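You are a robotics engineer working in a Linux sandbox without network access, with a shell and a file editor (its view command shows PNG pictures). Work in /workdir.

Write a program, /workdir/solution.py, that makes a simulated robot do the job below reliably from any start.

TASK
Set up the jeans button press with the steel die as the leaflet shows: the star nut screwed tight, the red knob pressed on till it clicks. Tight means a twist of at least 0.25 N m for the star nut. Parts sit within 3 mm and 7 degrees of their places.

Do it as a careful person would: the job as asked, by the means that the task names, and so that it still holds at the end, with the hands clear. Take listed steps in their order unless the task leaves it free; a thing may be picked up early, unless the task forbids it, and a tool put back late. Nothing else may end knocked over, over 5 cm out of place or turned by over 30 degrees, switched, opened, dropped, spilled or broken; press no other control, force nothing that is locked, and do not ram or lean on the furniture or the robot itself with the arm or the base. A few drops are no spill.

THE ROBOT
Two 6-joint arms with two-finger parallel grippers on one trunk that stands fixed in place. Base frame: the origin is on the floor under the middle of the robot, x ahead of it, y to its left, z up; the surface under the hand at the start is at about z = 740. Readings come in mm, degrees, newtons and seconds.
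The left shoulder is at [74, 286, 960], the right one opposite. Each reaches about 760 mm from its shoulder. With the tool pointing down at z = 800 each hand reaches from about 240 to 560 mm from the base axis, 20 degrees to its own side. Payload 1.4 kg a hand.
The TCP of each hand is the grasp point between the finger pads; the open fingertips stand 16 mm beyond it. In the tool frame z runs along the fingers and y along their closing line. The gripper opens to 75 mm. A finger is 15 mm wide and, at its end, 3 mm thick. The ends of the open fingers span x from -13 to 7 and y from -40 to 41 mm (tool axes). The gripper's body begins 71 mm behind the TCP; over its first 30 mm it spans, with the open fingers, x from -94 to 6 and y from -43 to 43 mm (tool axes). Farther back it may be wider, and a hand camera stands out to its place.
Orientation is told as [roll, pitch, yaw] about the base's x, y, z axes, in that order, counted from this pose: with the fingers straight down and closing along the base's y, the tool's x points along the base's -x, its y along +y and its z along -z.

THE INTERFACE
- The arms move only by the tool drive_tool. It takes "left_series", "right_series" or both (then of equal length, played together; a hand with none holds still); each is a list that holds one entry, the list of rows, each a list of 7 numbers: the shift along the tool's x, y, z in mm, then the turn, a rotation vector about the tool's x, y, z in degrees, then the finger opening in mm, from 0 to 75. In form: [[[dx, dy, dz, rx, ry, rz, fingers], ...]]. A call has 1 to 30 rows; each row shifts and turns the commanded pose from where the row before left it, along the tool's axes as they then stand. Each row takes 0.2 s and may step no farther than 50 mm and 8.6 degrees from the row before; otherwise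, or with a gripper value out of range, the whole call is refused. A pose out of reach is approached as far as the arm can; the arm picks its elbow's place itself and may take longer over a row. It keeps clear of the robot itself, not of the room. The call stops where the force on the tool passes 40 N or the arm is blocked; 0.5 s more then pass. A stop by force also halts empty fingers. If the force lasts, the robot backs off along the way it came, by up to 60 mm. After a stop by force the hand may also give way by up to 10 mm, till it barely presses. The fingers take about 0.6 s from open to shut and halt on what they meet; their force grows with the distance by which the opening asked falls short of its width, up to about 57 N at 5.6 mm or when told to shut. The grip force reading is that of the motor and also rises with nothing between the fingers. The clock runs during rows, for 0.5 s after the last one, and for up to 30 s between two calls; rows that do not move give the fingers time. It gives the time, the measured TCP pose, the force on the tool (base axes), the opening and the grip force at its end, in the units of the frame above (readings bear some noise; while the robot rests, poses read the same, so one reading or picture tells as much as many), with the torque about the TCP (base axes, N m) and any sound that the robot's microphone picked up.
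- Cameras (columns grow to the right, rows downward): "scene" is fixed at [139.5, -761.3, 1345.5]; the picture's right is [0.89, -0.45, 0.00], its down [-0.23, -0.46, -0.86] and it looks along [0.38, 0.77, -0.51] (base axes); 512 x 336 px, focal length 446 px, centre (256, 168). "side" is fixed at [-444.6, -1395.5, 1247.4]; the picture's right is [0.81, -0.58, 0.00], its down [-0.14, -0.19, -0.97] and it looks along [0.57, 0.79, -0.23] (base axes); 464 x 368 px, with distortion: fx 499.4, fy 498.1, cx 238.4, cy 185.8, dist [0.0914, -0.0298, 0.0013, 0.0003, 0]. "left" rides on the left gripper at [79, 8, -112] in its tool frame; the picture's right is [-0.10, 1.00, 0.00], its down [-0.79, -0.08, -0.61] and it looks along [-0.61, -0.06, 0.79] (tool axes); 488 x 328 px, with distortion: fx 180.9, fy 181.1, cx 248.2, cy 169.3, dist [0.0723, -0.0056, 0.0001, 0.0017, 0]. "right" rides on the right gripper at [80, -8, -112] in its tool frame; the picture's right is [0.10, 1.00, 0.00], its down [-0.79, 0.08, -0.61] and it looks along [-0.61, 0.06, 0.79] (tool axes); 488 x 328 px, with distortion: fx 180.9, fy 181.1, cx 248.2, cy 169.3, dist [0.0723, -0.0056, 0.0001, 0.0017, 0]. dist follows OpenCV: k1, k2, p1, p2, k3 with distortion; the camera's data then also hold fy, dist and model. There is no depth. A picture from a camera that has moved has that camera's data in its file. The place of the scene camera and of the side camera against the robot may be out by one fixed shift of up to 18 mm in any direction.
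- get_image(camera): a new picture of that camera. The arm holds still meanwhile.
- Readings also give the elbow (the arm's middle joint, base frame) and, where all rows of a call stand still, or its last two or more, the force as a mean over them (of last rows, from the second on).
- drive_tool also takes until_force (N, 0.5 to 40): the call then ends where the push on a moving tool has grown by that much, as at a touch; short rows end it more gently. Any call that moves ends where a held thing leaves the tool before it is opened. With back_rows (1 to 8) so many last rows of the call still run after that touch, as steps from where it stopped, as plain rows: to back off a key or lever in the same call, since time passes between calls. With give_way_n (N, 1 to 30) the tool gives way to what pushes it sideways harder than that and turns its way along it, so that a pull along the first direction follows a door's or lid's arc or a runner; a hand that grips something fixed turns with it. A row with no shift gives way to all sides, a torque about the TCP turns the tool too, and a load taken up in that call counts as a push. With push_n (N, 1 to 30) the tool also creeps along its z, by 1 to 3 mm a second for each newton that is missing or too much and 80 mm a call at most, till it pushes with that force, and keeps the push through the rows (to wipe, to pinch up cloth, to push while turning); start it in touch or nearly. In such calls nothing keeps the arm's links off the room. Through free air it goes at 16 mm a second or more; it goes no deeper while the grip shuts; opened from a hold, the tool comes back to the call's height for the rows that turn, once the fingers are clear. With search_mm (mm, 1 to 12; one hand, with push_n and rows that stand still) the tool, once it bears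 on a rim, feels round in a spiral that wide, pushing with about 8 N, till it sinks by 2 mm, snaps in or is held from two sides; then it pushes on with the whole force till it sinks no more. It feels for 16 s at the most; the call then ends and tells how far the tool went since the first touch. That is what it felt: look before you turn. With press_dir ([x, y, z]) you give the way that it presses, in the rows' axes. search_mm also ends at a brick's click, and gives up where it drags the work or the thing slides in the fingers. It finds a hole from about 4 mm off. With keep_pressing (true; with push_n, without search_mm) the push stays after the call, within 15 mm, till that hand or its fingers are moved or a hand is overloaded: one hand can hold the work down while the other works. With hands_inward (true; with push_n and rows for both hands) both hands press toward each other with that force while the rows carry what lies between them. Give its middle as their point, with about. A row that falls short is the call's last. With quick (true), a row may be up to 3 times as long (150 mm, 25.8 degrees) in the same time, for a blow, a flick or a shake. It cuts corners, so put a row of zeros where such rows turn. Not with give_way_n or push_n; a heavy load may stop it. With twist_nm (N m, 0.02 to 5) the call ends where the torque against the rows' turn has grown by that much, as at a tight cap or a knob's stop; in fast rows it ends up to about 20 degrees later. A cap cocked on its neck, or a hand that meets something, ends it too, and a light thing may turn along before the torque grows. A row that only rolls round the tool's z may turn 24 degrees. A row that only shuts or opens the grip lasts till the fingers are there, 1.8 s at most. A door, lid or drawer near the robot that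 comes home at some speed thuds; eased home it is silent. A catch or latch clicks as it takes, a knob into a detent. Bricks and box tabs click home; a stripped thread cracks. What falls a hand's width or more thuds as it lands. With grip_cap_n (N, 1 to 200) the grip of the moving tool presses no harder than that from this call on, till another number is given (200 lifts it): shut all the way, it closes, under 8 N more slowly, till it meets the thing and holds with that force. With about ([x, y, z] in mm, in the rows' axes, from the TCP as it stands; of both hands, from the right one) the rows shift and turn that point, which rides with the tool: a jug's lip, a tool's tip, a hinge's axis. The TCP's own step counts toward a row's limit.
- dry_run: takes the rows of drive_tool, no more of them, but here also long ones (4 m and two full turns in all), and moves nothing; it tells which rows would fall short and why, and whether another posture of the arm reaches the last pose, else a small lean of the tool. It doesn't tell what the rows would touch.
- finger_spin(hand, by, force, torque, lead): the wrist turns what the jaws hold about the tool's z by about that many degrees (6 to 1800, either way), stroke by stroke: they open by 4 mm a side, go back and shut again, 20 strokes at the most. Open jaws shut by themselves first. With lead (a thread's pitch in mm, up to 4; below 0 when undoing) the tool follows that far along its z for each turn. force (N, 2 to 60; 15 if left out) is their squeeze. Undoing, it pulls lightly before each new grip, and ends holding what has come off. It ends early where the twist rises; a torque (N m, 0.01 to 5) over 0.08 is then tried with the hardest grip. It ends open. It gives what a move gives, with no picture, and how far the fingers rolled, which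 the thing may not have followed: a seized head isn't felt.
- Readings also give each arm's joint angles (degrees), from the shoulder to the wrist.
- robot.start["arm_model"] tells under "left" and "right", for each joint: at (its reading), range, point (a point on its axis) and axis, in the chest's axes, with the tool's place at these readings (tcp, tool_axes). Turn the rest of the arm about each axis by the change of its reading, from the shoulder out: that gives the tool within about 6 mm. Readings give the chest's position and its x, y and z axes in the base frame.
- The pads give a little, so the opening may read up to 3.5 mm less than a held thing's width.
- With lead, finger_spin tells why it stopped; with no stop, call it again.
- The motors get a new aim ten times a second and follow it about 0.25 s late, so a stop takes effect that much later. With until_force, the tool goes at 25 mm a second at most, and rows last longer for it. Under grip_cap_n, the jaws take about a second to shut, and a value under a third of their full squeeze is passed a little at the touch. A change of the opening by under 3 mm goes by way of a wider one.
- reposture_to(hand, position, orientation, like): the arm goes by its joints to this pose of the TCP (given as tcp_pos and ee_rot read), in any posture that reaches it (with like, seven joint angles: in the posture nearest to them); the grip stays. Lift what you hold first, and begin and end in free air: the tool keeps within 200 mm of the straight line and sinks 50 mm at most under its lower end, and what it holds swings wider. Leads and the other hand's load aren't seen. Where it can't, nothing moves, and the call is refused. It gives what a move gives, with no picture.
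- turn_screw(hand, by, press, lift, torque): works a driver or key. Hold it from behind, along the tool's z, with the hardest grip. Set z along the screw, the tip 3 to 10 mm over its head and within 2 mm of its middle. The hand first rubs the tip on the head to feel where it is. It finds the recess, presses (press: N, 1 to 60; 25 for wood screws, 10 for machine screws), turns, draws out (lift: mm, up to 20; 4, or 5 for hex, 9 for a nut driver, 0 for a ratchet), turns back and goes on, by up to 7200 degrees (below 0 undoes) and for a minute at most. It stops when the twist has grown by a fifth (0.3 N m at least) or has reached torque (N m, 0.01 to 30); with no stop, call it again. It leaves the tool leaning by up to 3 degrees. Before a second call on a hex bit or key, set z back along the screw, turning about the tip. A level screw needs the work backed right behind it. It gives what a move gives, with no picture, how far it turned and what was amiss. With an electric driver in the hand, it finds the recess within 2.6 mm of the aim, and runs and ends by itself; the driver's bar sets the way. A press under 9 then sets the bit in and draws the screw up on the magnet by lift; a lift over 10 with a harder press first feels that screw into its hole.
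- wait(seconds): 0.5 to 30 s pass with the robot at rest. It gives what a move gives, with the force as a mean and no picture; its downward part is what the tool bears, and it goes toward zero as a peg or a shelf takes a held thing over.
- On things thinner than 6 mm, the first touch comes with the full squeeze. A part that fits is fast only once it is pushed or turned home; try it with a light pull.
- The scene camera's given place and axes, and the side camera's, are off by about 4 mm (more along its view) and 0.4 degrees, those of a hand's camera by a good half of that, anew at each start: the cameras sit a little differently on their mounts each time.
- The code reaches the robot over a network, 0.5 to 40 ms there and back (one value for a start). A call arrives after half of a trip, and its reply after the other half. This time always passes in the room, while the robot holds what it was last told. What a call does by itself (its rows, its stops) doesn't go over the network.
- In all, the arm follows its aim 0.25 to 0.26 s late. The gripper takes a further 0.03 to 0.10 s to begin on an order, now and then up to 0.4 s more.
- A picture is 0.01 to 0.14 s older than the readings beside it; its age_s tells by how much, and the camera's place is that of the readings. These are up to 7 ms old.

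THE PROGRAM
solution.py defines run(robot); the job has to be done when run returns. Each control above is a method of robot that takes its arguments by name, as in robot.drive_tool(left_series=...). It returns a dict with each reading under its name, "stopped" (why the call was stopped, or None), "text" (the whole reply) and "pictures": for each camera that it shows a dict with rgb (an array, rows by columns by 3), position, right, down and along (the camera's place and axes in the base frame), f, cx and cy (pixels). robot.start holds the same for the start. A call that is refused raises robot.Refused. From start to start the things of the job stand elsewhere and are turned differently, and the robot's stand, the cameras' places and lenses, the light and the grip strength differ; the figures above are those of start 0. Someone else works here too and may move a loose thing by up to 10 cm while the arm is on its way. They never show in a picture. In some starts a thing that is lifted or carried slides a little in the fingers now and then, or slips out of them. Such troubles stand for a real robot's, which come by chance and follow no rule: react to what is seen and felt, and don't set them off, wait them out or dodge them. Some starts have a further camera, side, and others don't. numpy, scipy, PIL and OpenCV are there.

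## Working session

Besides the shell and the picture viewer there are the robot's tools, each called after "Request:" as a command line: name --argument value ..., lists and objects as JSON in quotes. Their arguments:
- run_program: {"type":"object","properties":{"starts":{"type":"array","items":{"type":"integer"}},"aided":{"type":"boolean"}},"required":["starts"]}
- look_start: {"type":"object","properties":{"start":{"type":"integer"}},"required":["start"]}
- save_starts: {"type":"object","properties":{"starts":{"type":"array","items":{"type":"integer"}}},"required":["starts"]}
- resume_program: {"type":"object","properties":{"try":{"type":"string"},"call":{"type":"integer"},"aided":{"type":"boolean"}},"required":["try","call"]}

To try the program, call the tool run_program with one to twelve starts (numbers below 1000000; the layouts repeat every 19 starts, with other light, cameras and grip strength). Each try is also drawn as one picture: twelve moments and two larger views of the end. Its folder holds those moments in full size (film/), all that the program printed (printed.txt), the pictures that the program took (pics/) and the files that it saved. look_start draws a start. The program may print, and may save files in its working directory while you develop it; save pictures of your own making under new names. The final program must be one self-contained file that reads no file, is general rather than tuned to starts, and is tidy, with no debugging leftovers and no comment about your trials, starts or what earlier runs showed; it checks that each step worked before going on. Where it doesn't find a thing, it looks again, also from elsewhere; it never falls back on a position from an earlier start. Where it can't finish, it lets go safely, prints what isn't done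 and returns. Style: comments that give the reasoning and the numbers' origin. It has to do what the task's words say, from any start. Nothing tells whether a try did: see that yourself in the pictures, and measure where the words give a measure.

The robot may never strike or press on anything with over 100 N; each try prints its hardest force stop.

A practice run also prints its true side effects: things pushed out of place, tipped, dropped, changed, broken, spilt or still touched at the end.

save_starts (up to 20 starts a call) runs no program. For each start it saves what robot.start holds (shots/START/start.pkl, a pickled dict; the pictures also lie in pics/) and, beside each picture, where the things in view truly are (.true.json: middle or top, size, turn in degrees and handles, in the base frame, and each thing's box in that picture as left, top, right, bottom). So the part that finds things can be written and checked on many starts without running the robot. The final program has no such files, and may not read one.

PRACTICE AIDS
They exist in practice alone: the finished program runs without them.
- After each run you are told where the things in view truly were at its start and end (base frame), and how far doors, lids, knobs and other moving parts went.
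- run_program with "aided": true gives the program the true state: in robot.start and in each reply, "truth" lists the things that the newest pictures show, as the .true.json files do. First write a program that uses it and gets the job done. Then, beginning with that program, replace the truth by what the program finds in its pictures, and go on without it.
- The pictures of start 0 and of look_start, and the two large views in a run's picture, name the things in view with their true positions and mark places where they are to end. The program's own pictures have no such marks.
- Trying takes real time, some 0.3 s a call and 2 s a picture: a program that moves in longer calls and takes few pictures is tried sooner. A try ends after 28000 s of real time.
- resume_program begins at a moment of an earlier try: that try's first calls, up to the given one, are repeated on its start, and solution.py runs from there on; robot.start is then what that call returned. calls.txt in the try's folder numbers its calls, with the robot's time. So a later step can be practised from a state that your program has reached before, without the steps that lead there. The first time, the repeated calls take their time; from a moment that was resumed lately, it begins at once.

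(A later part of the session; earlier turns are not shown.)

```bash
cd /workdir; cp solution.py final_v2.py; cat > t32.py <<'E'
import sys,glob,cv2,numpy as np,os
run=sys.argv[1]; a,b=int(sys.argv[2]),int(sys.argv[3]); cam=sys.argv[4] if len(sys.argv)>4 else ''
ims=[]
for f in sorted(glob.glob(f'runs/{run}/pics/*{cam}.png')):
    n=os.path.basename(f)[:-4]
    if a<=int(n.split('_')[0])<=b:
        A=cv2.resize(cv2.imread(f),(256,172),interpolation=cv2.INTER_AREA); cv2.putText(A,n,(3,14),0,.5,(0,0,255)); ims.append(A)
while len(ims)%5: ims.append(ims[0]*0)
cv2.imwrite('v/a.png',np.vstack([np.hstack(ims[i:i+5]) for i in range(0,len(ims),5)])); print(len(ims))
E
ls runs/026_start19012/pics | grep png | tr '\n' ' ' | sed 's/.png//g; s/_left/L/g; s/_right/R/g' | cut -c1-800; grep reposture runs/026_start19012/calls.txt runs/022_start5009/calls.txt runs/022_start1001/calls.txt; python3 t32.py 026_start19012 195 290 left
```

```text
000L 000R 000_scene 000_side 003L 006L 010R 012R 016L 019L 023R 026R 028R 031R 035L 039R 043L 046L 050R 052R 056L 060R 064L 068R 070R 073R 075R 079L 081L 082L 085R 087R 094R 102R 103L 113R 114L 118L 120L 124L 129L 130R 133L 134R 142L 143R 147L 148R 152L 154L 156L 161L 162R 167L 168R 183L 184R 188L 189R 192L 194L 196L 205L 209R 212L 213_scene 215L 217L 219L 221L 224L 237L 240R 244L 245_scene 247L 249L 251L 253L 256L 262L 263R 265L 266R 291L 292R 296L 297R 300R 304R 306R 312R 313L 315R 316L 334R 335L 339R 340L 343L 345L 348L 353L 354R 359L 360R 378L 388L 397L 405L 414L 422L 434L 443L 452L 460L 469L 479L 488L 516L 534R 538L 541R 543R 544_scene 546R 548R 550R 554R 556R 562R 563L 566R 567L 575R 576L 580R 581L 583R 585R 587R 593R 594L 596R 597L 609R 610L 614R 615L 617R 619R 623R 625R 627R 628_sc
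runs/026_start19012/calls.txt:177 334.1 s reposture_to
runs/026_start19012/calls.txt:207 375.4 s reposture_to
runs/026_start19012/calls.txt:509 846.4 s reposture_to
runs/022_start5009/calls.txt:339 514.7 s reposture_to
runs/022_start1001/calls.txt:25 68.3 s reposture_to
runs/022_start1001/calls.txt:162 273.8 s reposture_to
20
```

View /workdir/v/a.png

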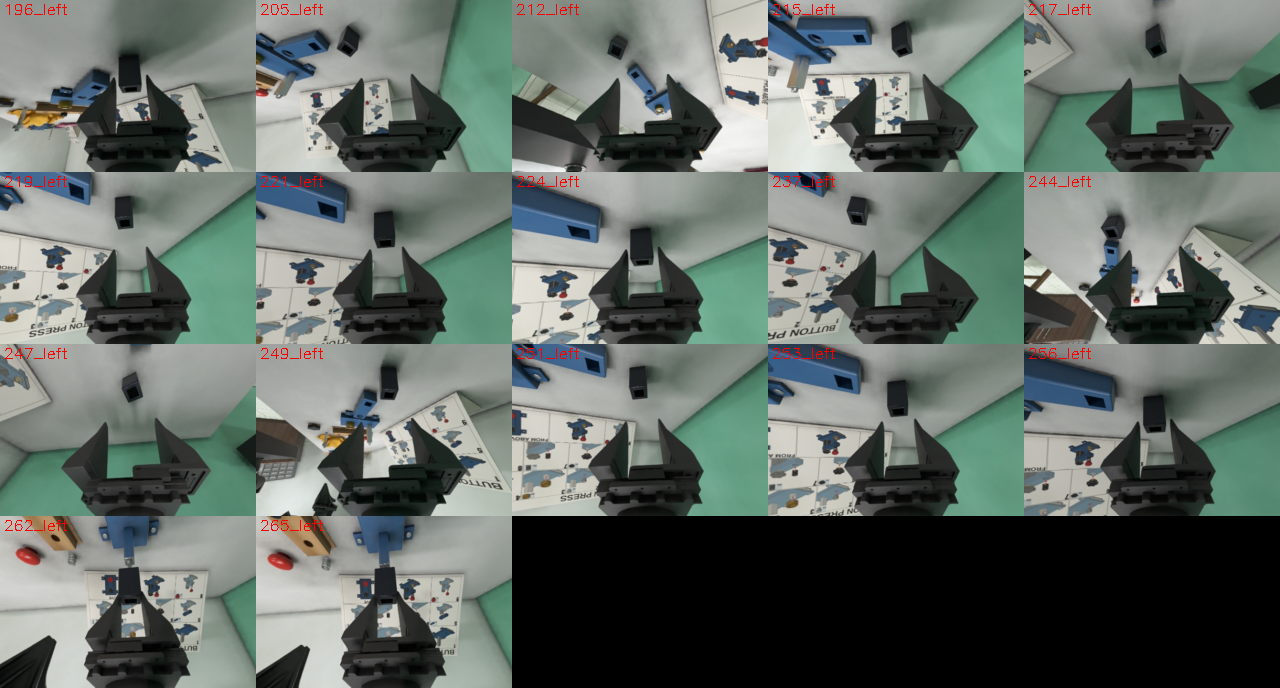

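Request:
run_program --starts '[19015,19016,19018,19001,19002,19003]'

```text
start 19015: the program ran to its end; ended at 833 s after 587 calls; force stops 0; side effects: none; picture: runs/027_start19015/film.png
truly, at the start (base frame, mm): steel die middle [555.0, 172.0, 753.0], turned -159.0 degrees; guide ring middle [453.0, 284.0, 749.0], turned 16.0 degrees; square riser middle [610.0, 51.0, 765.0], turned -131.0 degrees; press head middle [339.0, -7.0, 754.0], turned 111.0 degrees; return spring middle [551.0, -178.0, 754.0], turned 65.0 degrees; ram middle [416.0, -199.0, 783.0], turned 147.0 degrees; star nut middle [560.0, 239.0, 750.0], turned 139.0 degrees; palm knob middle [402.0, 160.0, 756.0], turned -26.0 degrees; eyelet die middle [480.0, -115.0, 771.0], turned -90.0 degrees; die block middle [480.0, -115.0, 755.0], turned -90.0 degrees; yellow t-shirt middle [406.0, -337.0, 761.0], its own corners (two of the hem, then the upper outer ends) [[339.0, -299.0, 742.0], [456.0, -422.0, 742.0], [464.0, -389.0, 780.0], [356.0, -232.0, 741.0]], the middle of its top edge [503.0, -356.0, 744.0], 24% lying open
truly, at the end (base frame, mm): steel die middle [465.0, 30.0, 761.0], turned 135.0 degrees; guide ring middle [466.0, 29.0, 769.0], turned -68.0 degrees; square riser middle [541.0, 30.0, 785.0], turned -90.0 degrees; press head middle [503.0, 30.0, 824.0], turned -90.0 degrees; return spring middle [466.0, 30.0, 847.0], turned 90.0 degrees; ram middle [465.0, 30.0, 840.0], turned 162.0 degrees; star nut middle [541.0, 30.0, 848.0], turned 97.0 degrees; palm knob middle [465.0, 30.0, 890.0], turned -41.0 degrees; yellow t-shirt middle [406.0, -337.0, 761.0], its own corners (two of the hem, then the upper outer ends) [[339.0, -299.0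, 742.0], [456.0, -422.0, 742.0], [464.0, -389.0, 780.0], [356.0, -232.0, 741.0]], the middle of its top edge [503.0, -356.0, 744.0], 24% lying open; eyelet die middle [480.0, -115.0, 771.0], turned -90.0 degrees; die block middle [480.0, -115.0, 755.0], turned -90.0 degrees
Trying again: the riser does not show in its place.
The press is set up.

start 19016: the program ran to its end; ended at 832 s after 558 calls; force stops 0; side effects: none; picture: runs/027_start19016/film.png
truly, at the start (base frame, mm): steel die middle [593.0, -47.0, 753.0], turned 31.0 degrees; guide ring middle [308.0, -3.0, 749.0], turned 39.0 degrees; square riser middle [489.0, 84.0, 765.0], turned 104.0 degrees; press head middle [363.0, 100.0, 754.0], turned -52.0 degrees; return spring middle [280.0, -54.0, 754.0], turned -28.0 degrees; ram middle [492.0, -248.0, 783.0], turned -95.0 degrees; star nut middle [441.0, 203.0, 750.0], turned 48.0 degrees; palm knob middle [280.0, -131.0, 756.0], turned -61.0 degrees; eyelet die middle [430.0, -165.0, 771.0], turned -90.0 degrees; die block middle [430.0, -165.0, 755.0], turned -90.0 degrees; yellow t-shirt middle [356.0, -387.0, 761.0], its own corners (two of the hem, then the upper outer ends) [[289.0, -349.0, 742.0], [406.0, -472.0, 742.0], [414.0, -439.0, 780.0], [306.0, -282.0, 741.0]], the middle of its top edge [453.0, -406.0, 744.0], 24% lying open
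truly, at the end (base frame, mm): steel die middle [415.0, -20.0, 761.0], turned 39.0 degrees; guide ring middle [415.0, -21.0, 769.0], turned -27.0 degrees; square riser middle [491.0, -20.0, 785.0], turned 89.0 degrees; press head middle [453.0, -20.0, 824.0], turned -90.0 degrees; return spring middle [415.0, -20.0, 847.0], turned -15.0 degrees; ram middle [415.0, -20.0, 840.0], turned -66.0 degrees; star nut middle [491.0, -20.0, 848.0], turned 4.0 degrees; palm knob middle [416.0, -21.0, 890.0], turned -37.0 degrees; yellow t-shirt middle [356.0, -387.0, 761.0], its own corners (two of the hem, then the upper outer ends) [[289.0, -349.0, 742.0], [406.0, -472.0, 742.0], [414.0, -439.0, 780.0], [306.0, -282.0, 741.0]], the middle of its top edge [453.0, -406.0, 744.0], 24% lying open; eyelet die middle [430.0, -165.0, 771.0], turned -90.0 degrees; die block middle [430.0, -165.0, 755.0], turned -90.0 degrees
Trying again: the head does not show in its place.
Trying again: the spring does not show in its place.
The press is set up.

start 19018: the program ran to its end; ended at 798 s after 540 calls; force stops 0; side effects: none; picture: runs/027_start19018/film.png
truly, at the start (base frame, mm): steel die middle [595.0, -148.0, 753.0], turned 101.0 degrees; guide ring middle [582.0, 54.0, 749.0], turned 137.0 degrees; square riser middle [499.0, 184.0, 765.0], turned -99.0 degrees; press head middle [363.0, 140.0, 754.0], turned -18.0 degrees; return spring middle [462.0, 118.0, 754.0], turned 68.0 degrees; ram middle [530.0, -239.0, 783.0], turned -95.0 degrees; star nut middle [574.0, 153.0, 750.0], turned -129.0 degrees; palm knob middle [319.0, -173.0, 756.0], turned -33.0 degrees; eyelet die middle [480.0, -165.0, 771.0], turned -90.0 degrees;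 die block middle [480.0, -165.0, 755.0], turned -90.0 degrees; yellow t-shirt middle [406.0, -386.0, 761.0], its own corners (two of the hem, then the upper outer ends) [[339.0, -349.0, 742.0], [456.0, -471.0, 742.0], [464.0, -439.0, 780.0], [356.0, -282.0, 741.0]], the middle of its top edge [503.0, -405.0, 744.0], 24% lying open
truly, at the end (base frame, mm): steel die middle [465.0, -20.0, 761.0], turned 115.0 degrees; guide ring middle [465.0, -19.0, 769.0], turned 138.0 degrees; square riser middle [541.0, -20.0, 785.0], turned -89.0 degrees; press head middle [503.0, -20.0, 824.0], turned -90.0 degrees; return spring middle [465.0, -20.0, 847.0], turned 60.0 degrees; ram middle [465.0, -20.0, 840.0], turned -80.0 degrees; star nut middle [541.0, -20.0, 848.0], turned -159.0 degrees; palm knob middle [464.0, -20.0, 890.0], turned -27.0 degrees; yellow t-shirt middle [406.0, -386.0, 761.0], its own corners (two of the hem, then the upper outer ends) [[339.0, -349.0, 742.0], [456.0, -471.0, 742.0], [464.0, -439.0, 780.0], [356.0, -282.0, 741.0]], the middle of its top edge [503.0, -405.0, 744.0], 24% lying open; eyelet die middle [480.0, -165.0, 771.0], turned -90.0 degrees; die block middle [480.0, -165.0, 755.0], turned -90.0 degrees
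The press is set up.

start 19001: the program ran to its end; ended at 706 s after 461 calls; force stops 0; side effects: none; picture: runs/027_start19001/film.png
truly, at the start (base frame, mm): steel die middle [499.0, 414.0, 753.0], turned -114.0 degrees; guide ring middle [575.0, 388.0, 749.0], turned 46.0 degrees; square riser middle [395.0, 539.0, 765.0], turned 162.0 degrees; press head middle [251.0, 413.0, 754.0], turned 93.0 degrees; return spring middle [439.0, 75.0, 754.0], turned 11.0 degrees; ram middle [414.0, 159.0, 783.0], turned 150.0 degrees; star nut middle [316.0, 253.0, 750.0], turned 137.0 degrees; palm knob middle [411.0, 459.0, 756.0], turned 42.0 degrees; eyelet die middle [527.0, 223.0, 771.0], turned -45.0 degrees; die block middle [527.0, 223.0, 755.0], turned -45.0 degrees; yellow t-shirt middle [631.0, 14.0, 761.0], its own corners (two of the hem, then the upper outer ends) [[558.0, -7.0, 742.0], [726.0, -11.0, 742.0], [709.0, 18.0, 780.0], [521.0, 52.0, 741.0]], the middle of its top edge [713.0, 69.0, 744.0], 24% lying open
truly, at the end (base frame, mm): steel die middle [414.0, 314.0, 761.0], turned -175.0 degrees; guide ring middle [414.0, 315.0, 769.0], turned -111.0 degrees; square riser middle [467.0, 369.0, 785.0], turned 135.0 degrees; press head middle [441.0, 342.0, 824.0], turned -45.0 degrees; return spring middle [414.0, 315.0, 847.0], turned 41.0 degrees; ram middle [413.0, 315.0, 840.0], turned 180.0 degrees; star nut middle [467.0, 368.0, 848.0], turned 130.0 degrees; palm knob middle [413.0, 315.0, 890.0], turned 21.0 degrees; eyelet die middle [527.0, 223.0, 771.0], turned -45.0 degrees; die block middle [527.0, 223.0, 755.0], turned -45.0 degrees; leaflet middle [633.0, 572.0, 873.0], turned -36.0 degrees
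Trying again: the head slipped out of the fingers.
The press is set up.

start 19002: the program ran to its end; ended at 848 s after 564 calls; force stops 0; side effects: none; picture: runs/027_start19002/film.png
truly, at the start (base frame, mm): steel die middle [466.0, 104.0, 753.0], turned 142.0 degrees; guide ring middle [334.0, -19.0, 749.0], turned -69.0 degrees; square riser middle [628.0, -60.0, 765.0], turned -3.0 degrees; press head middle [444.0, 265.0, 754.0], turned 30.0 degrees; return spring middle [290.0, -216.0, 754.0], turned -102.0 degrees; ram middle [468.0, -196.0, 783.0], turned 34.0 degrees; star nut middle [592.0, 191.0, 750.0], turned -36.0 degrees; palm knob middle [544.0, -208.0, 756.0], turned -52.0 degrees; eyelet die middle [480.0, -115.0, 771.0], turned -90.0 degrees; die block middle [480.0, -115.0, 755.0], turned -90.0 degrees; yellow t-shirt middle [406.0, -337.0, 761.0], its own corners (two of the hem, then the upper outer ends) [[339.0, -299.0, 742.0], [456.0, -422.0, 742.0], [464.0, -389.0, 780.0], [356.0, -232.0, 741.0]], the middle of its top edge [503.0, -356.0, 744.0], 24% lying open
truly, at the end (base frame, mm): steel die middle [465.0, 29.0, 761.0], turned 44.0 degrees; guide ring middle [465.0, 29.0, 769.0], turned -106.0 degrees; square riser middle [541.0, 30.0, 785.0], turned 0.0 degrees; press head middle [503.0, 30.0, 824.0], turned -90.0 degrees; return spring middle [465.0, 31.0, 847.0], turned -105.0 degrees; ram middle [465.0, 31.0, 840.0], turned 61.0 degrees; star nut middle [541.0, 30.0, 848.0], turned -83.0 degrees; palm knob middle [465.0, 31.0, 890.0], turned -17.0 degrees; yellow t-shirt middle [406.0, -337.0, 761.0], its own corners (two of the hem, then the upper outer ends) [[339.0, -299.0, 742.0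], [456.0, -422.0, 742.0], [464.0, -389.0, 780.0], [356.0, -232.0, 741.0]], the middle of its top edge [503.0, -356.0, 744.0], 24% lying open; eyelet die middle [480.0, -115.0, 771.0], turned -90.0 degrees; die block middle [480.0, -115.0, 755.0], turned -90.0 degrees
Trying again: the head slipped out of the fingers.
The press is set up.

start 19003: the program ran to its end; ended at 779 s after 553 calls; force stops 0; side effects: none; picture: runs/027_start19003/film.png
truly, at the start (base frame, mm): steel die middle [438.0, -113.0, 753.0], turned 85.0 degrees; guide ring middle [407.0, 96.0, 749.0], turned -105.0 degrees; square riser middle [633.0, 68.0, 765.0], turned -63.0 degrees; press head middle [443.0, 213.0, 754.0], turned 49.0 degrees; return spring middle [378.0, -239.0, 754.0], turned -12.0 degrees; ram middle [523.0, 122.0, 783.0], turned -42.0 degrees; star nut middle [323.0, -125.0, 750.0], turned 77.0 degrees; palm knob middle [370.0, -2.0, 756.0], turned -106.0 degrees; eyelet die middle [480.0, -165.0, 771.0], turned -90.0 degrees; die block middle [480.0, -165.0, 755.0], turned -90.0 degrees; yellow t-shirt middle [406.0, -387.0, 761.0], its own corners (two of the hem, then the upper outer ends) [[339.0, -349.0, 742.0], [456.0, -472.0, 742.0], [464.0, -439.0, 780.0], [356.0, -282.0, 741.0]], the middle of its top edge [503.0, -406.0, 744.0], 24% lying open
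truly, at the end (base frame, mm): steel die middle [465.0, -20.0, 761.0], turned 136.0 degrees; guide ring middle [465.0, -21.0, 769.0], turned -159.0 degrees; square riser middle [541.0, -20.0, 785.0], turned 0.0 degrees; press head middle [503.0, -20.0, 824.0], turned -90.0 degrees; return spring middle [465.0, -20.0, 847.0], turned 33.0 degrees; ram middle [465.0, -20.0, 840.0], turned -69.0 degrees; star nut middle [541.0, -20.0, 848.0], turned 65.0 degrees; palm knob middle [465.0, -20.0, 890.0], turned -136.0 degrees; yellow t-shirt middle [406.0, -387.0, 761.0], its own corners (two of the hem, then the upper outer ends) [[339.0, -349.0, 742.0], [456.0, -472.0, 742.0], [464.0, -439.0, 780.0], [356.0, -282.0, 741.0]], the middle of its top edge [503.0, -406.0, 744.0], 24% lying open; eyelet die middle [480.0, -165.0, 771.0], turned -90.0 degrees; die block middle [480.0, -165.0, 755.0], turned -90.0 degrees
The press is set up.
```

Request:
run_program --starts '[19004,19005,19006,19007]'

```text
start 19004: the program ran to its end; ended at 711 s after 462 calls; force stops 0; side effects: none; picture: runs/028_start19004/film.png
truly, at the start (base frame, mm): steel die middle [511.0, 288.0, 753.0], turned 134.0 degrees; guide ring middle [278.0, 128.0, 749.0], turned -97.0 degrees; square riser middle [311.0, 455.0, 765.0], turned -85.0 degrees; press head middle [217.0, 202.0, 754.0], turned 92.0 degrees; return spring middle [388.0, 433.0, 754.0], turned -177.0 degrees; ram middle [395.0, 187.0, 783.0], turned 48.0 degrees; star nut middle [249.0, 353.0, 750.0], turned 75.0 degrees; palm knob middle [340.0, 87.0, 756.0], turned -175.0 degrees; yellow t-shirt middle [561.0, -57.0, 761.0], its own corners (two of the hem, then the upper outer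 ends) [[487.0, -78.0, 742.0], [656.0, -82.0, 742.0], [638.0, -53.0, 780.0], [451.0, -18.0, 741.0]], the middle of its top edge [643.0, -1.0, 744.0], 24% lying open; eyelet die middle [456.0, 152.0, 771.0], turned -45.0 degrees; die block middle [456.0, 152.0, 755.0], turned -45.0 degrees; leaflet middle [565.0, 518.0, 873.0], turned -44.0 degrees
truly, at the end (base frame, mm): steel die middle [343.0, 244.0, 761.0], turned 88.0 degrees; guide ring middle [343.0, 244.0, 769.0], turned -102.0 degrees; square riser middle [397.0, 298.0, 785.0], turned -135.0 degrees; press head middle [370.0, 271.0, 824.0], turned -45.0 degrees; return spring middle [343.0, 243.0, 847.0], turned 147.0 degrees; ram middle [343.0, 244.0, 840.0], turned 61.0 degrees; star nut middle [397.0, 298.0, 848.0], turned -24.0 degrees; palm knob middle [343.0, 244.0, 890.0], turned -139.0 degrees; eyelet die middle [456.0, 152.0, 771.0], turned -45.0 degrees; die block middle [456.0, 152.0, 755.0], turned -45.0 degrees; leaflet middle [565.0, 518.0, 873.0], turned -44.0 degrees; yellow t-shirt middle [561.0, -57.0, 761.0], its own corners (two of the hem, then the upper outer ends) [[487.0, -78.0, 742.0], [656.0, -82.0, 742.0], [638.0, -53.0, 780.0], [451.0, -18.0, 741.0]], the middle of its top edge [643.0, -1.0, 744.0], 24% lying open
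The press is set up.

start 19005: the program ran to its end; ended at 755 s after 537 calls; force stops 0; side effects: none; picture: runs/028_start19005/film.png
truly, at the start (base frame, mm): steel die middle [356.0, -110.0, 753.0], turned 107.0 degrees; guide ring middle [324.0, 65.0, 749.0], turned 2.0 degrees; square riser middle [493.0, 106.0, 765.0], turned -9.0 degrees; press head middle [570.0, 212.0, 754.0], turned 40.0 degrees; return spring middle [598.0, -88.0, 754.0], turned 27.0 degrees; ram middle [549.0, -246.0, 783.0], turned 53.0 degrees; star nut middle [354.0, 178.0, 750.0], turned -176.0 degrees; palm knob middle [392.0, -244.0, 756.0], turned -135.0 degrees; yellow t-shirt middle [406.0, -386.0, 761.0], its own corners (two of the hem, then the upper outer ends) [[339.0, -349.0, 742.0], [456.0, -471.0, 742.0], [464.0, -439.0, 780.0], [356.0, -282.0, 741.0]], the middle of its top edge [503.0, -405.0, 744.0], 24% lying open; eyelet die middle [480.0, -165.0, 771.0], turned -90.0 degrees; die block middle [480.0, -165.0, 755.0], turned -90.0 degrees
truly, at the end (base frame, mm): steel die middle [465.0, -20.0, 761.0], turned -151.0 degrees; guide ring middle [464.0, -20.0, 769.0], turned 31.0 degrees; square riser middle [541.0, -20.0, 785.0], turned 0.0 degrees; press head middle [503.0, -20.0, 824.0], turned -90.0 degrees; return spring middle [465.0, -19.0, 847.0], turned 20.0 degrees; ram middle [465.0, -20.0, 840.0], turned 83.0 degrees; star nut middle [541.0, -20.0, 848.0], turned 139.0 degrees; palm knob middle [465.0, -20.0, 890.0], turned -144.0 degrees; yellow t-shirt middle [406.0, -386.0, 761.0], its own corners (two of the hem, then the upper outer ends) [[339.0, -349.0, 742.0], [456.0, -471.0, 742.0], [464.0, -439.0,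 780.0], [356.0, -282.0, 741.0]], the middle of its top edge [503.0, -405.0, 744.0], 24% lying open; eyelet die middle [480.0, -165.0, 771.0], turned -90.0 degrees; die block middle [480.0, -165.0, 755.0], turned -90.0 degrees
The press is set up.

start 19006: the program ran to its end; ended at 882 s after 572 calls; force stops 0; side effects: none; picture: runs/028_start19006/film.png
truly, at the start (base frame, mm): steel die middle [303.0, 197.0, 753.0], turned -54.0 degrees; guide ring middle [506.0, 270.0, 749.0], turned -77.0 degrees; square riser middle [624.0, 216.0, 765.0], turned 54.0 degrees; press head middle [396.0, 278.0, 754.0], turned 22.0 degrees; return spring middle [494.0, 350.0, 754.0], turned 159.0 degrees; ram middle [575.0, -114.0, 783.0], turned 28.0 degrees; star nut middle [301.0, 290.0, 750.0], turned 172.0 degrees; palm knob middle [609.0, 54.0, 756.0], turned 176.0 degrees; yellow t-shirt middle [406.0, -236.0, 761.0], its own corners (two of the hem, then the upper outer ends) [[339.0, -199.0, 742.0], [456.0, -321.0, 742.0], [464.0, -289.0, 780.0], [356.0, -132.0, 741.0]], the middle of its top edge [503.0, -255.0, 744.0], 24% lying open; eyelet die middle [480.0, -15.0, 771.0], turned -90.0 degrees; die block middle [480.0, -15.0, 755.0], turned -90.0 degrees
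truly, at the end (base frame, mm): steel die middle [465.0, 130.0, 761.0], turned -107.0 degrees; guide ring middle [465.0, 131.0, 769.0], turned -122.0 degrees; square riser middle [541.0, 130.0, 785.0], turned 90.0 degrees; press head middle [503.0, 130.0, 824.0], turned -90.0 degrees; return spring middle [464.0, 131.0, 847.0], turned 105.0 degrees; ram middle [465.0, 131.0, 840.0], turned 55.0 degrees; star nut middle [541.0, 130.0, 848.0], turned 151.0 degrees; palm knob middle [465.0, 131.0, 890.0], turned 169.0 degrees; yellow t-shirt middle [406.0, -236.0, 761.0], its own corners (two of the hem, then the upper outer ends) [[339.0, -199.0, 742.0], [456.0, -321.0, 742.0], [464.0, -289.0, 780.0], [356.0, -132.0, 741.0]], the middle of its top edge [503.0, -255.0, 744.0], 24% lying open; eyelet die middle [480.0, -15.0, 771.0], turned -90.0 degrees; die block middle [480.0, -15.0, 755.0], turned -90.0 degrees
Trying again: the spring does not show in its place.
The press is set up.

start 19007: the program ran to its end; ended at 755 s after 517 calls; force stops 0; side effects: none; picture: runs/028_start19007/film.png
truly, at the start (base frame, mm): steel die middle [424.0, -100.0, 753.0], turned 119.0 degrees; guide ring middle [647.0, 62.0, 749.0], turned 147.0 degrees; square riser middle [499.0, 169.0, 765.0], turned 166.0 degrees; press head middle [422.0, 88.0, 754.0], turned -117.0 degrees; return spring middle [308.0, 59.0, 754.0], turned 38.0 degrees; ram middle [314.0, -109.0, 783.0], turned -130.0 degrees; star nut middle [438.0, 195.0, 750.0], turned -102.0 degrees; palm knob middle [374.0, -35.0, 756.0], turned 58.0 degrees; eyelet die middle [480.0, -165.0, 771.0], turned -90.0 degrees; die block middle [480.0, -165.0, 755.0], turned -90.0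 degrees; yellow t-shirt middle [406.0, -387.0, 761.0], its own corners (two of the hem, then the upper outer ends) [[339.0, -349.0, 742.0], [456.0, -472.0, 742.0], [464.0, -439.0, 780.0], [356.0, -282.0, 741.0]], the middle of its top edge [503.0, -406.0, 744.0], 24% lying open
truly, at the end (base frame, mm): steel die middle [465.0, -20.0, 761.0], turned 156.0 degrees; guide ring middle [465.0, -20.0, 769.0], turned 132.0 degrees; square riser middle [541.0, -20.0, 785.0], turned 180.0 degrees; press head middle [503.0, -20.0, 824.0], turned -90.0 degrees; return spring middle [466.0, -20.0, 847.0], turned 14.0 degrees; ram middle [465.0, -20.0, 840.0], turned -133.0 degrees; star nut middle [541.0, -20.0, 848.0], turned -144.0 degrees; palm knob middle [465.0, -20.0, 890.0], turned 83.0 degrees; yellow t-shirt middle [406.0, -387.0, 761.0], its own corners (two of the hem, then the upper outer ends) [[339.0, -349.0, 742.0], [456.0, -472.0, 742.0], [464.0, -439.0, 780.0], [356.0, -282.0, 741.0]], the middle of its top edge [503.0, -406.0, 744.0], 24% lying open; eyelet die middle [480.0, -165.0, 771.0], turned -90.0 degrees; die block middle [480.0, -165.0, 755.0], turned -90.0 degrees
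The press is set up.
```

Request:
run_program --starts '[19008,19013,19017]'

```text
start 19008: the program ran to its end; ended at 830 s after 556 calls; force stops 0; side effects: none; picture: runs/029_start19008/film.png
truly, at the start (base frame, mm): steel die middle [469.0, -226.0, 753.0], turned 140.0 degrees; guide ring middle [477.0, 110.0, 749.0], turned -89.0 degrees; square riser middle [448.0, 186.0, 765.0], turned -39.0 degrees; press head middle [367.0, -43.0, 754.0], turned -178.0 degrees; return spring middle [299.0, -38.0, 754.0], turned -78.0 degrees; ram middle [422.0, -239.0, 783.0], turned 102.0 degrees; star nut middle [345.0, -191.0, 750.0], turned 56.0 degrees; palm knob middle [476.0, -92.0, 756.0], turned 170.0 degrees; eyelet die middle [480.0, -165.0, 771.0], turned -90.0 degrees; die block middle [480.0, -165.0, 755.0], turned -90.0 degrees; yellow t-shirt middle [406.0, -387.0, 761.0], its own corners (two of the hem, then the upper outer ends) [[339.0, -349.0, 742.0], [456.0, -472.0, 742.0], [464.0, -439.0, 780.0], [356.0, -282.0, 741.0]], the middle of its top edge [503.0, -406.0, 744.0], 24% lying open
truly, at the end (base frame, mm): steel die middle [465.0, -20.0, 761.0], turned -179.0 degrees; guide ring middle [465.0, -20.0, 769.0], turned -89.0 degrees; square riser middle [541.0, -20.0, 785.0], turned -90.0 degrees; press head middle [503.0, -20.0, 824.0], turned -91.0 degrees; return spring middle [465.0, -20.0, 847.0], turned -93.0 degrees; ram middle [466.0, -19.0, 840.0], turned 120.0 degrees; star nut middle [541.0, -20.0, 848.0], turned 54.0 degrees; palm knob middle [466.0, -19.0, 890.0], turned 115.0 degrees; yellow t-shirt middle [406.0, -387.0, 761.0], its own corners (two of the hem, then the upper outer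 ends) [[339.0, -349.0, 742.0], [456.0, -472.0, 742.0], [464.0, -439.0, 780.0], [356.0, -282.0, 741.0]], the middle of its top edge [503.0, -406.0, 744.0], 24% lying open; eyelet die middle [480.0, -165.0, 771.0], turned -90.0 degrees; die block middle [480.0, -165.0, 755.0], turned -90.0 degrees
Trying again: the die does not show in its place.
The press is set up.

start 19013: the program ran to its end; ended at 735 s after 520 calls; force stops 0; side effects: none; picture: runs/029_start19013/film.png
truly, at the start (base frame, mm): steel die middle [514.0, -95.0, 753.0], turned -59.0 degrees; guide ring middle [571.0, -184.0, 749.0], turned -166.0 degrees; square riser middle [552.0, 166.0, 765.0], turned -4.0 degrees; press head middle [406.0, 127.0, 754.0], turned -160.0 degrees; return spring middle [319.0, -177.0, 754.0], turned 130.0 degrees; ram middle [433.0, -237.0, 783.0], turned 83.0 degrees; star nut middle [377.0, 22.0, 750.0], turned 29.0 degrees; palm knob middle [544.0, 88.0, 756.0], turned 45.0 degrees; eyelet die middle [447.0, -134.0, 771.0], turned -96.0 degrees; die block middle [447.0, -134.0, 755.0], turned -96.0 degrees; yellow t-shirt middle [406.0, -387.0, 761.0], its own corners (two of the hem, then the upper outer ends) [[339.0, -349.0, 742.0], [456.0, -472.0, 742.0], [464.0, -439.0, 780.0], [356.0, -282.0, 741.0]], the middle of its top edge [503.0, -406.0, 744.0], 24% lying open
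truly, at the end (base frame, mm): steel die middle [465.0, -20.0, 761.0], turned -127.0 degrees; guide ring middle [465.0, -20.0, 769.0], turned -143.0 degrees; square riser middle [541.0, -20.0, 785.0], turned 0.0 degrees; press head middle [503.0, -20.0, 824.0], turned -90.0 degrees; return spring middle [465.0, -20.0, 847.0], turned 135.0 degrees; ram middle [465.0, -20.0, 840.0], turned 110.0 degrees; star nut middle [541.0, -20.0, 848.0], turned 19.0 degrees; palm knob middle [465.0, -20.0, 890.0], turned 19.0 degrees; yellow t-shirt middle [406.0, -387.0, 761.0], its own corners (two of the hem, then the upper outer ends) [[339.0, -349.0, 742.0], [456.0, -472.0, 742.0], [464.0, -439.0, 780.0], [356.0, -282.0, 741.0]], the middle of its top edge [503.0, -406.0, 744.0], 24% lying open; eyelet die middle [447.0, -134.0, 771.0], turned -96.0 degrees; die block middle [447.0, -134.0, 755.0], turned -96.0 degrees
The press is set up.

start 19017: the program ran to its end; ended at 776 s after 540 calls; force stops 0; side effects: none; picture: runs/029_start19017/film.png
truly, at the start (base frame, mm): steel die middle [477.0, 98.0, 753.0], turned -59.0 degrees; guide ring middle [334.0, 132.0, 749.0], turned -93.0 degrees; square riser middle [544.0, 297.0, 765.0], turned -60.0 degrees; press head middle [496.0, 190.0, 754.0], turned -169.0 degrees; return spring middle [359.0, 23.0, 754.0], turned 99.0 degrees; ram middle [584.0, -17.0, 783.0], turned -139.0 degrees; star nut middle [308.0, -63.0, 750.0], turned -49.0 degrees; palm knob middle [311.0, -181.0, 756.0], turned 24.0 degrees; eyelet die middle [480.0, -115.0, 771.0], turned -90.0 degrees; die block middle [480.0, -115.0, 755.0], turned -90.0 degrees; yellow t-shirt middle [406.0, -336.0, 761.0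], its own corners (two of the hem, then the upper outer ends) [[339.0, -299.0, 742.0], [456.0, -421.0, 742.0], [464.0, -389.0, 780.0], [356.0, -232.0, 741.0]], the middle of its top edge [503.0, -355.0, 744.0], 24% lying open
truly, at the end (base frame, mm): steel die middle [465.0, 30.0, 761.0], turned -142.0 degrees; guide ring middle [466.0, 30.0, 769.0], turned -153.0 degrees; square riser middle [541.0, 30.0, 785.0], turned -90.0 degrees; press head middle [503.0, 30.0, 824.0], turned -90.0 degrees; return spring middle [466.0, 31.0, 847.0], turned 120.0 degrees; ram middle [465.0, 30.0, 840.0], turned -171.0 degrees; star nut middle [541.0, 30.0, 848.0], turned -41.0 degrees; palm knob middle [465.0, 30.0, 890.0], turned 54.0 degrees; yellow t-shirt middle [406.0, -336.0, 761.0], its own corners (two of the hem, then the upper outer ends) [[339.0, -299.0, 742.0], [456.0, -421.0, 742.0], [464.0, -389.0, 780.0], [356.0, -232.0, 741.0]], the middle of its top edge [503.0, -355.0, 744.0], 24% lying open; eyelet die middle [480.0, -115.0, 771.0], turned -90.0 degrees; die block middle [480.0, -115.0, 755.0], turned -90.0 degrees
The press is set up.
```

```bash
cd /workdir && cmp solution.py final_v2.py && cmp solution.py runs/029_start19017/solution.py && echo same && grep -n -E "open\(|pickle|imread|imwrite|truth|#dev" solution.py; cat runs/02[6-9]_*/printed.txt | sort | uniq -c; python3 - <<'E'
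import glob,cv2,numpy as np
ims=[]
for r in sorted(glob.glob('/workdir/runs/02[6-9]_*'),key=lambda s:s[-5:]):
    A=cv2.resize(cv2.imread(r+'/film.png')[400:600,967:1273],(256,168),interpolation=cv2.INTER_AREA); cv2.putText(A,r[-5:],(195,162),0,.5,(0,0,255)); ims.append(A)
ims.append(ims[0]*0)
cv2.imwrite('/workdir/v/a.png',np.vstack([np.hstack(ims[i:i+5]) for i in range(0,20,5)]))
E
```

```text
same
     19 The press is set up.
      2 Trying again: the die does not show in its place.
      1 Trying again: the head does not show in its place.
      2 Trying again: the head slipped out of the fingers.
      1 Trying again: the knob does not show in its place.
      1 Trying again: the ring does not show in its place.
      1 Trying again: the riser does not show in its place.
      2 Trying again: the riser slipped out of the fingers.
      3 Trying again: the spring does not show in its place.
```

View /workdir/v/a.png

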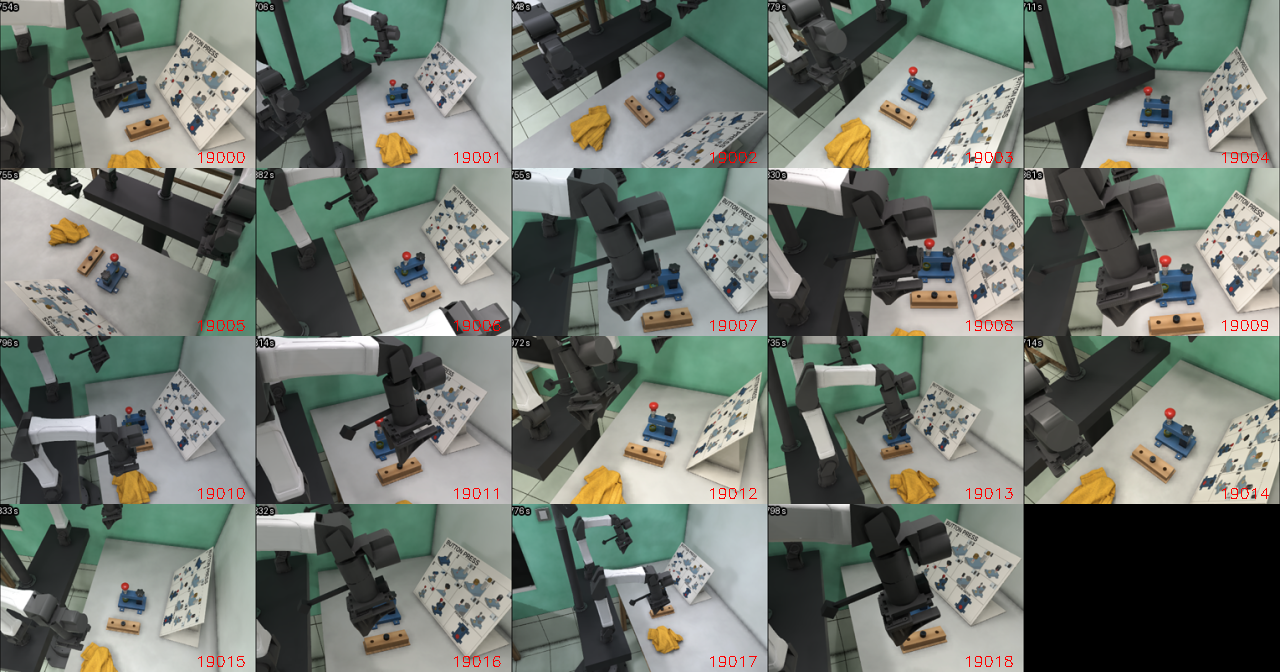

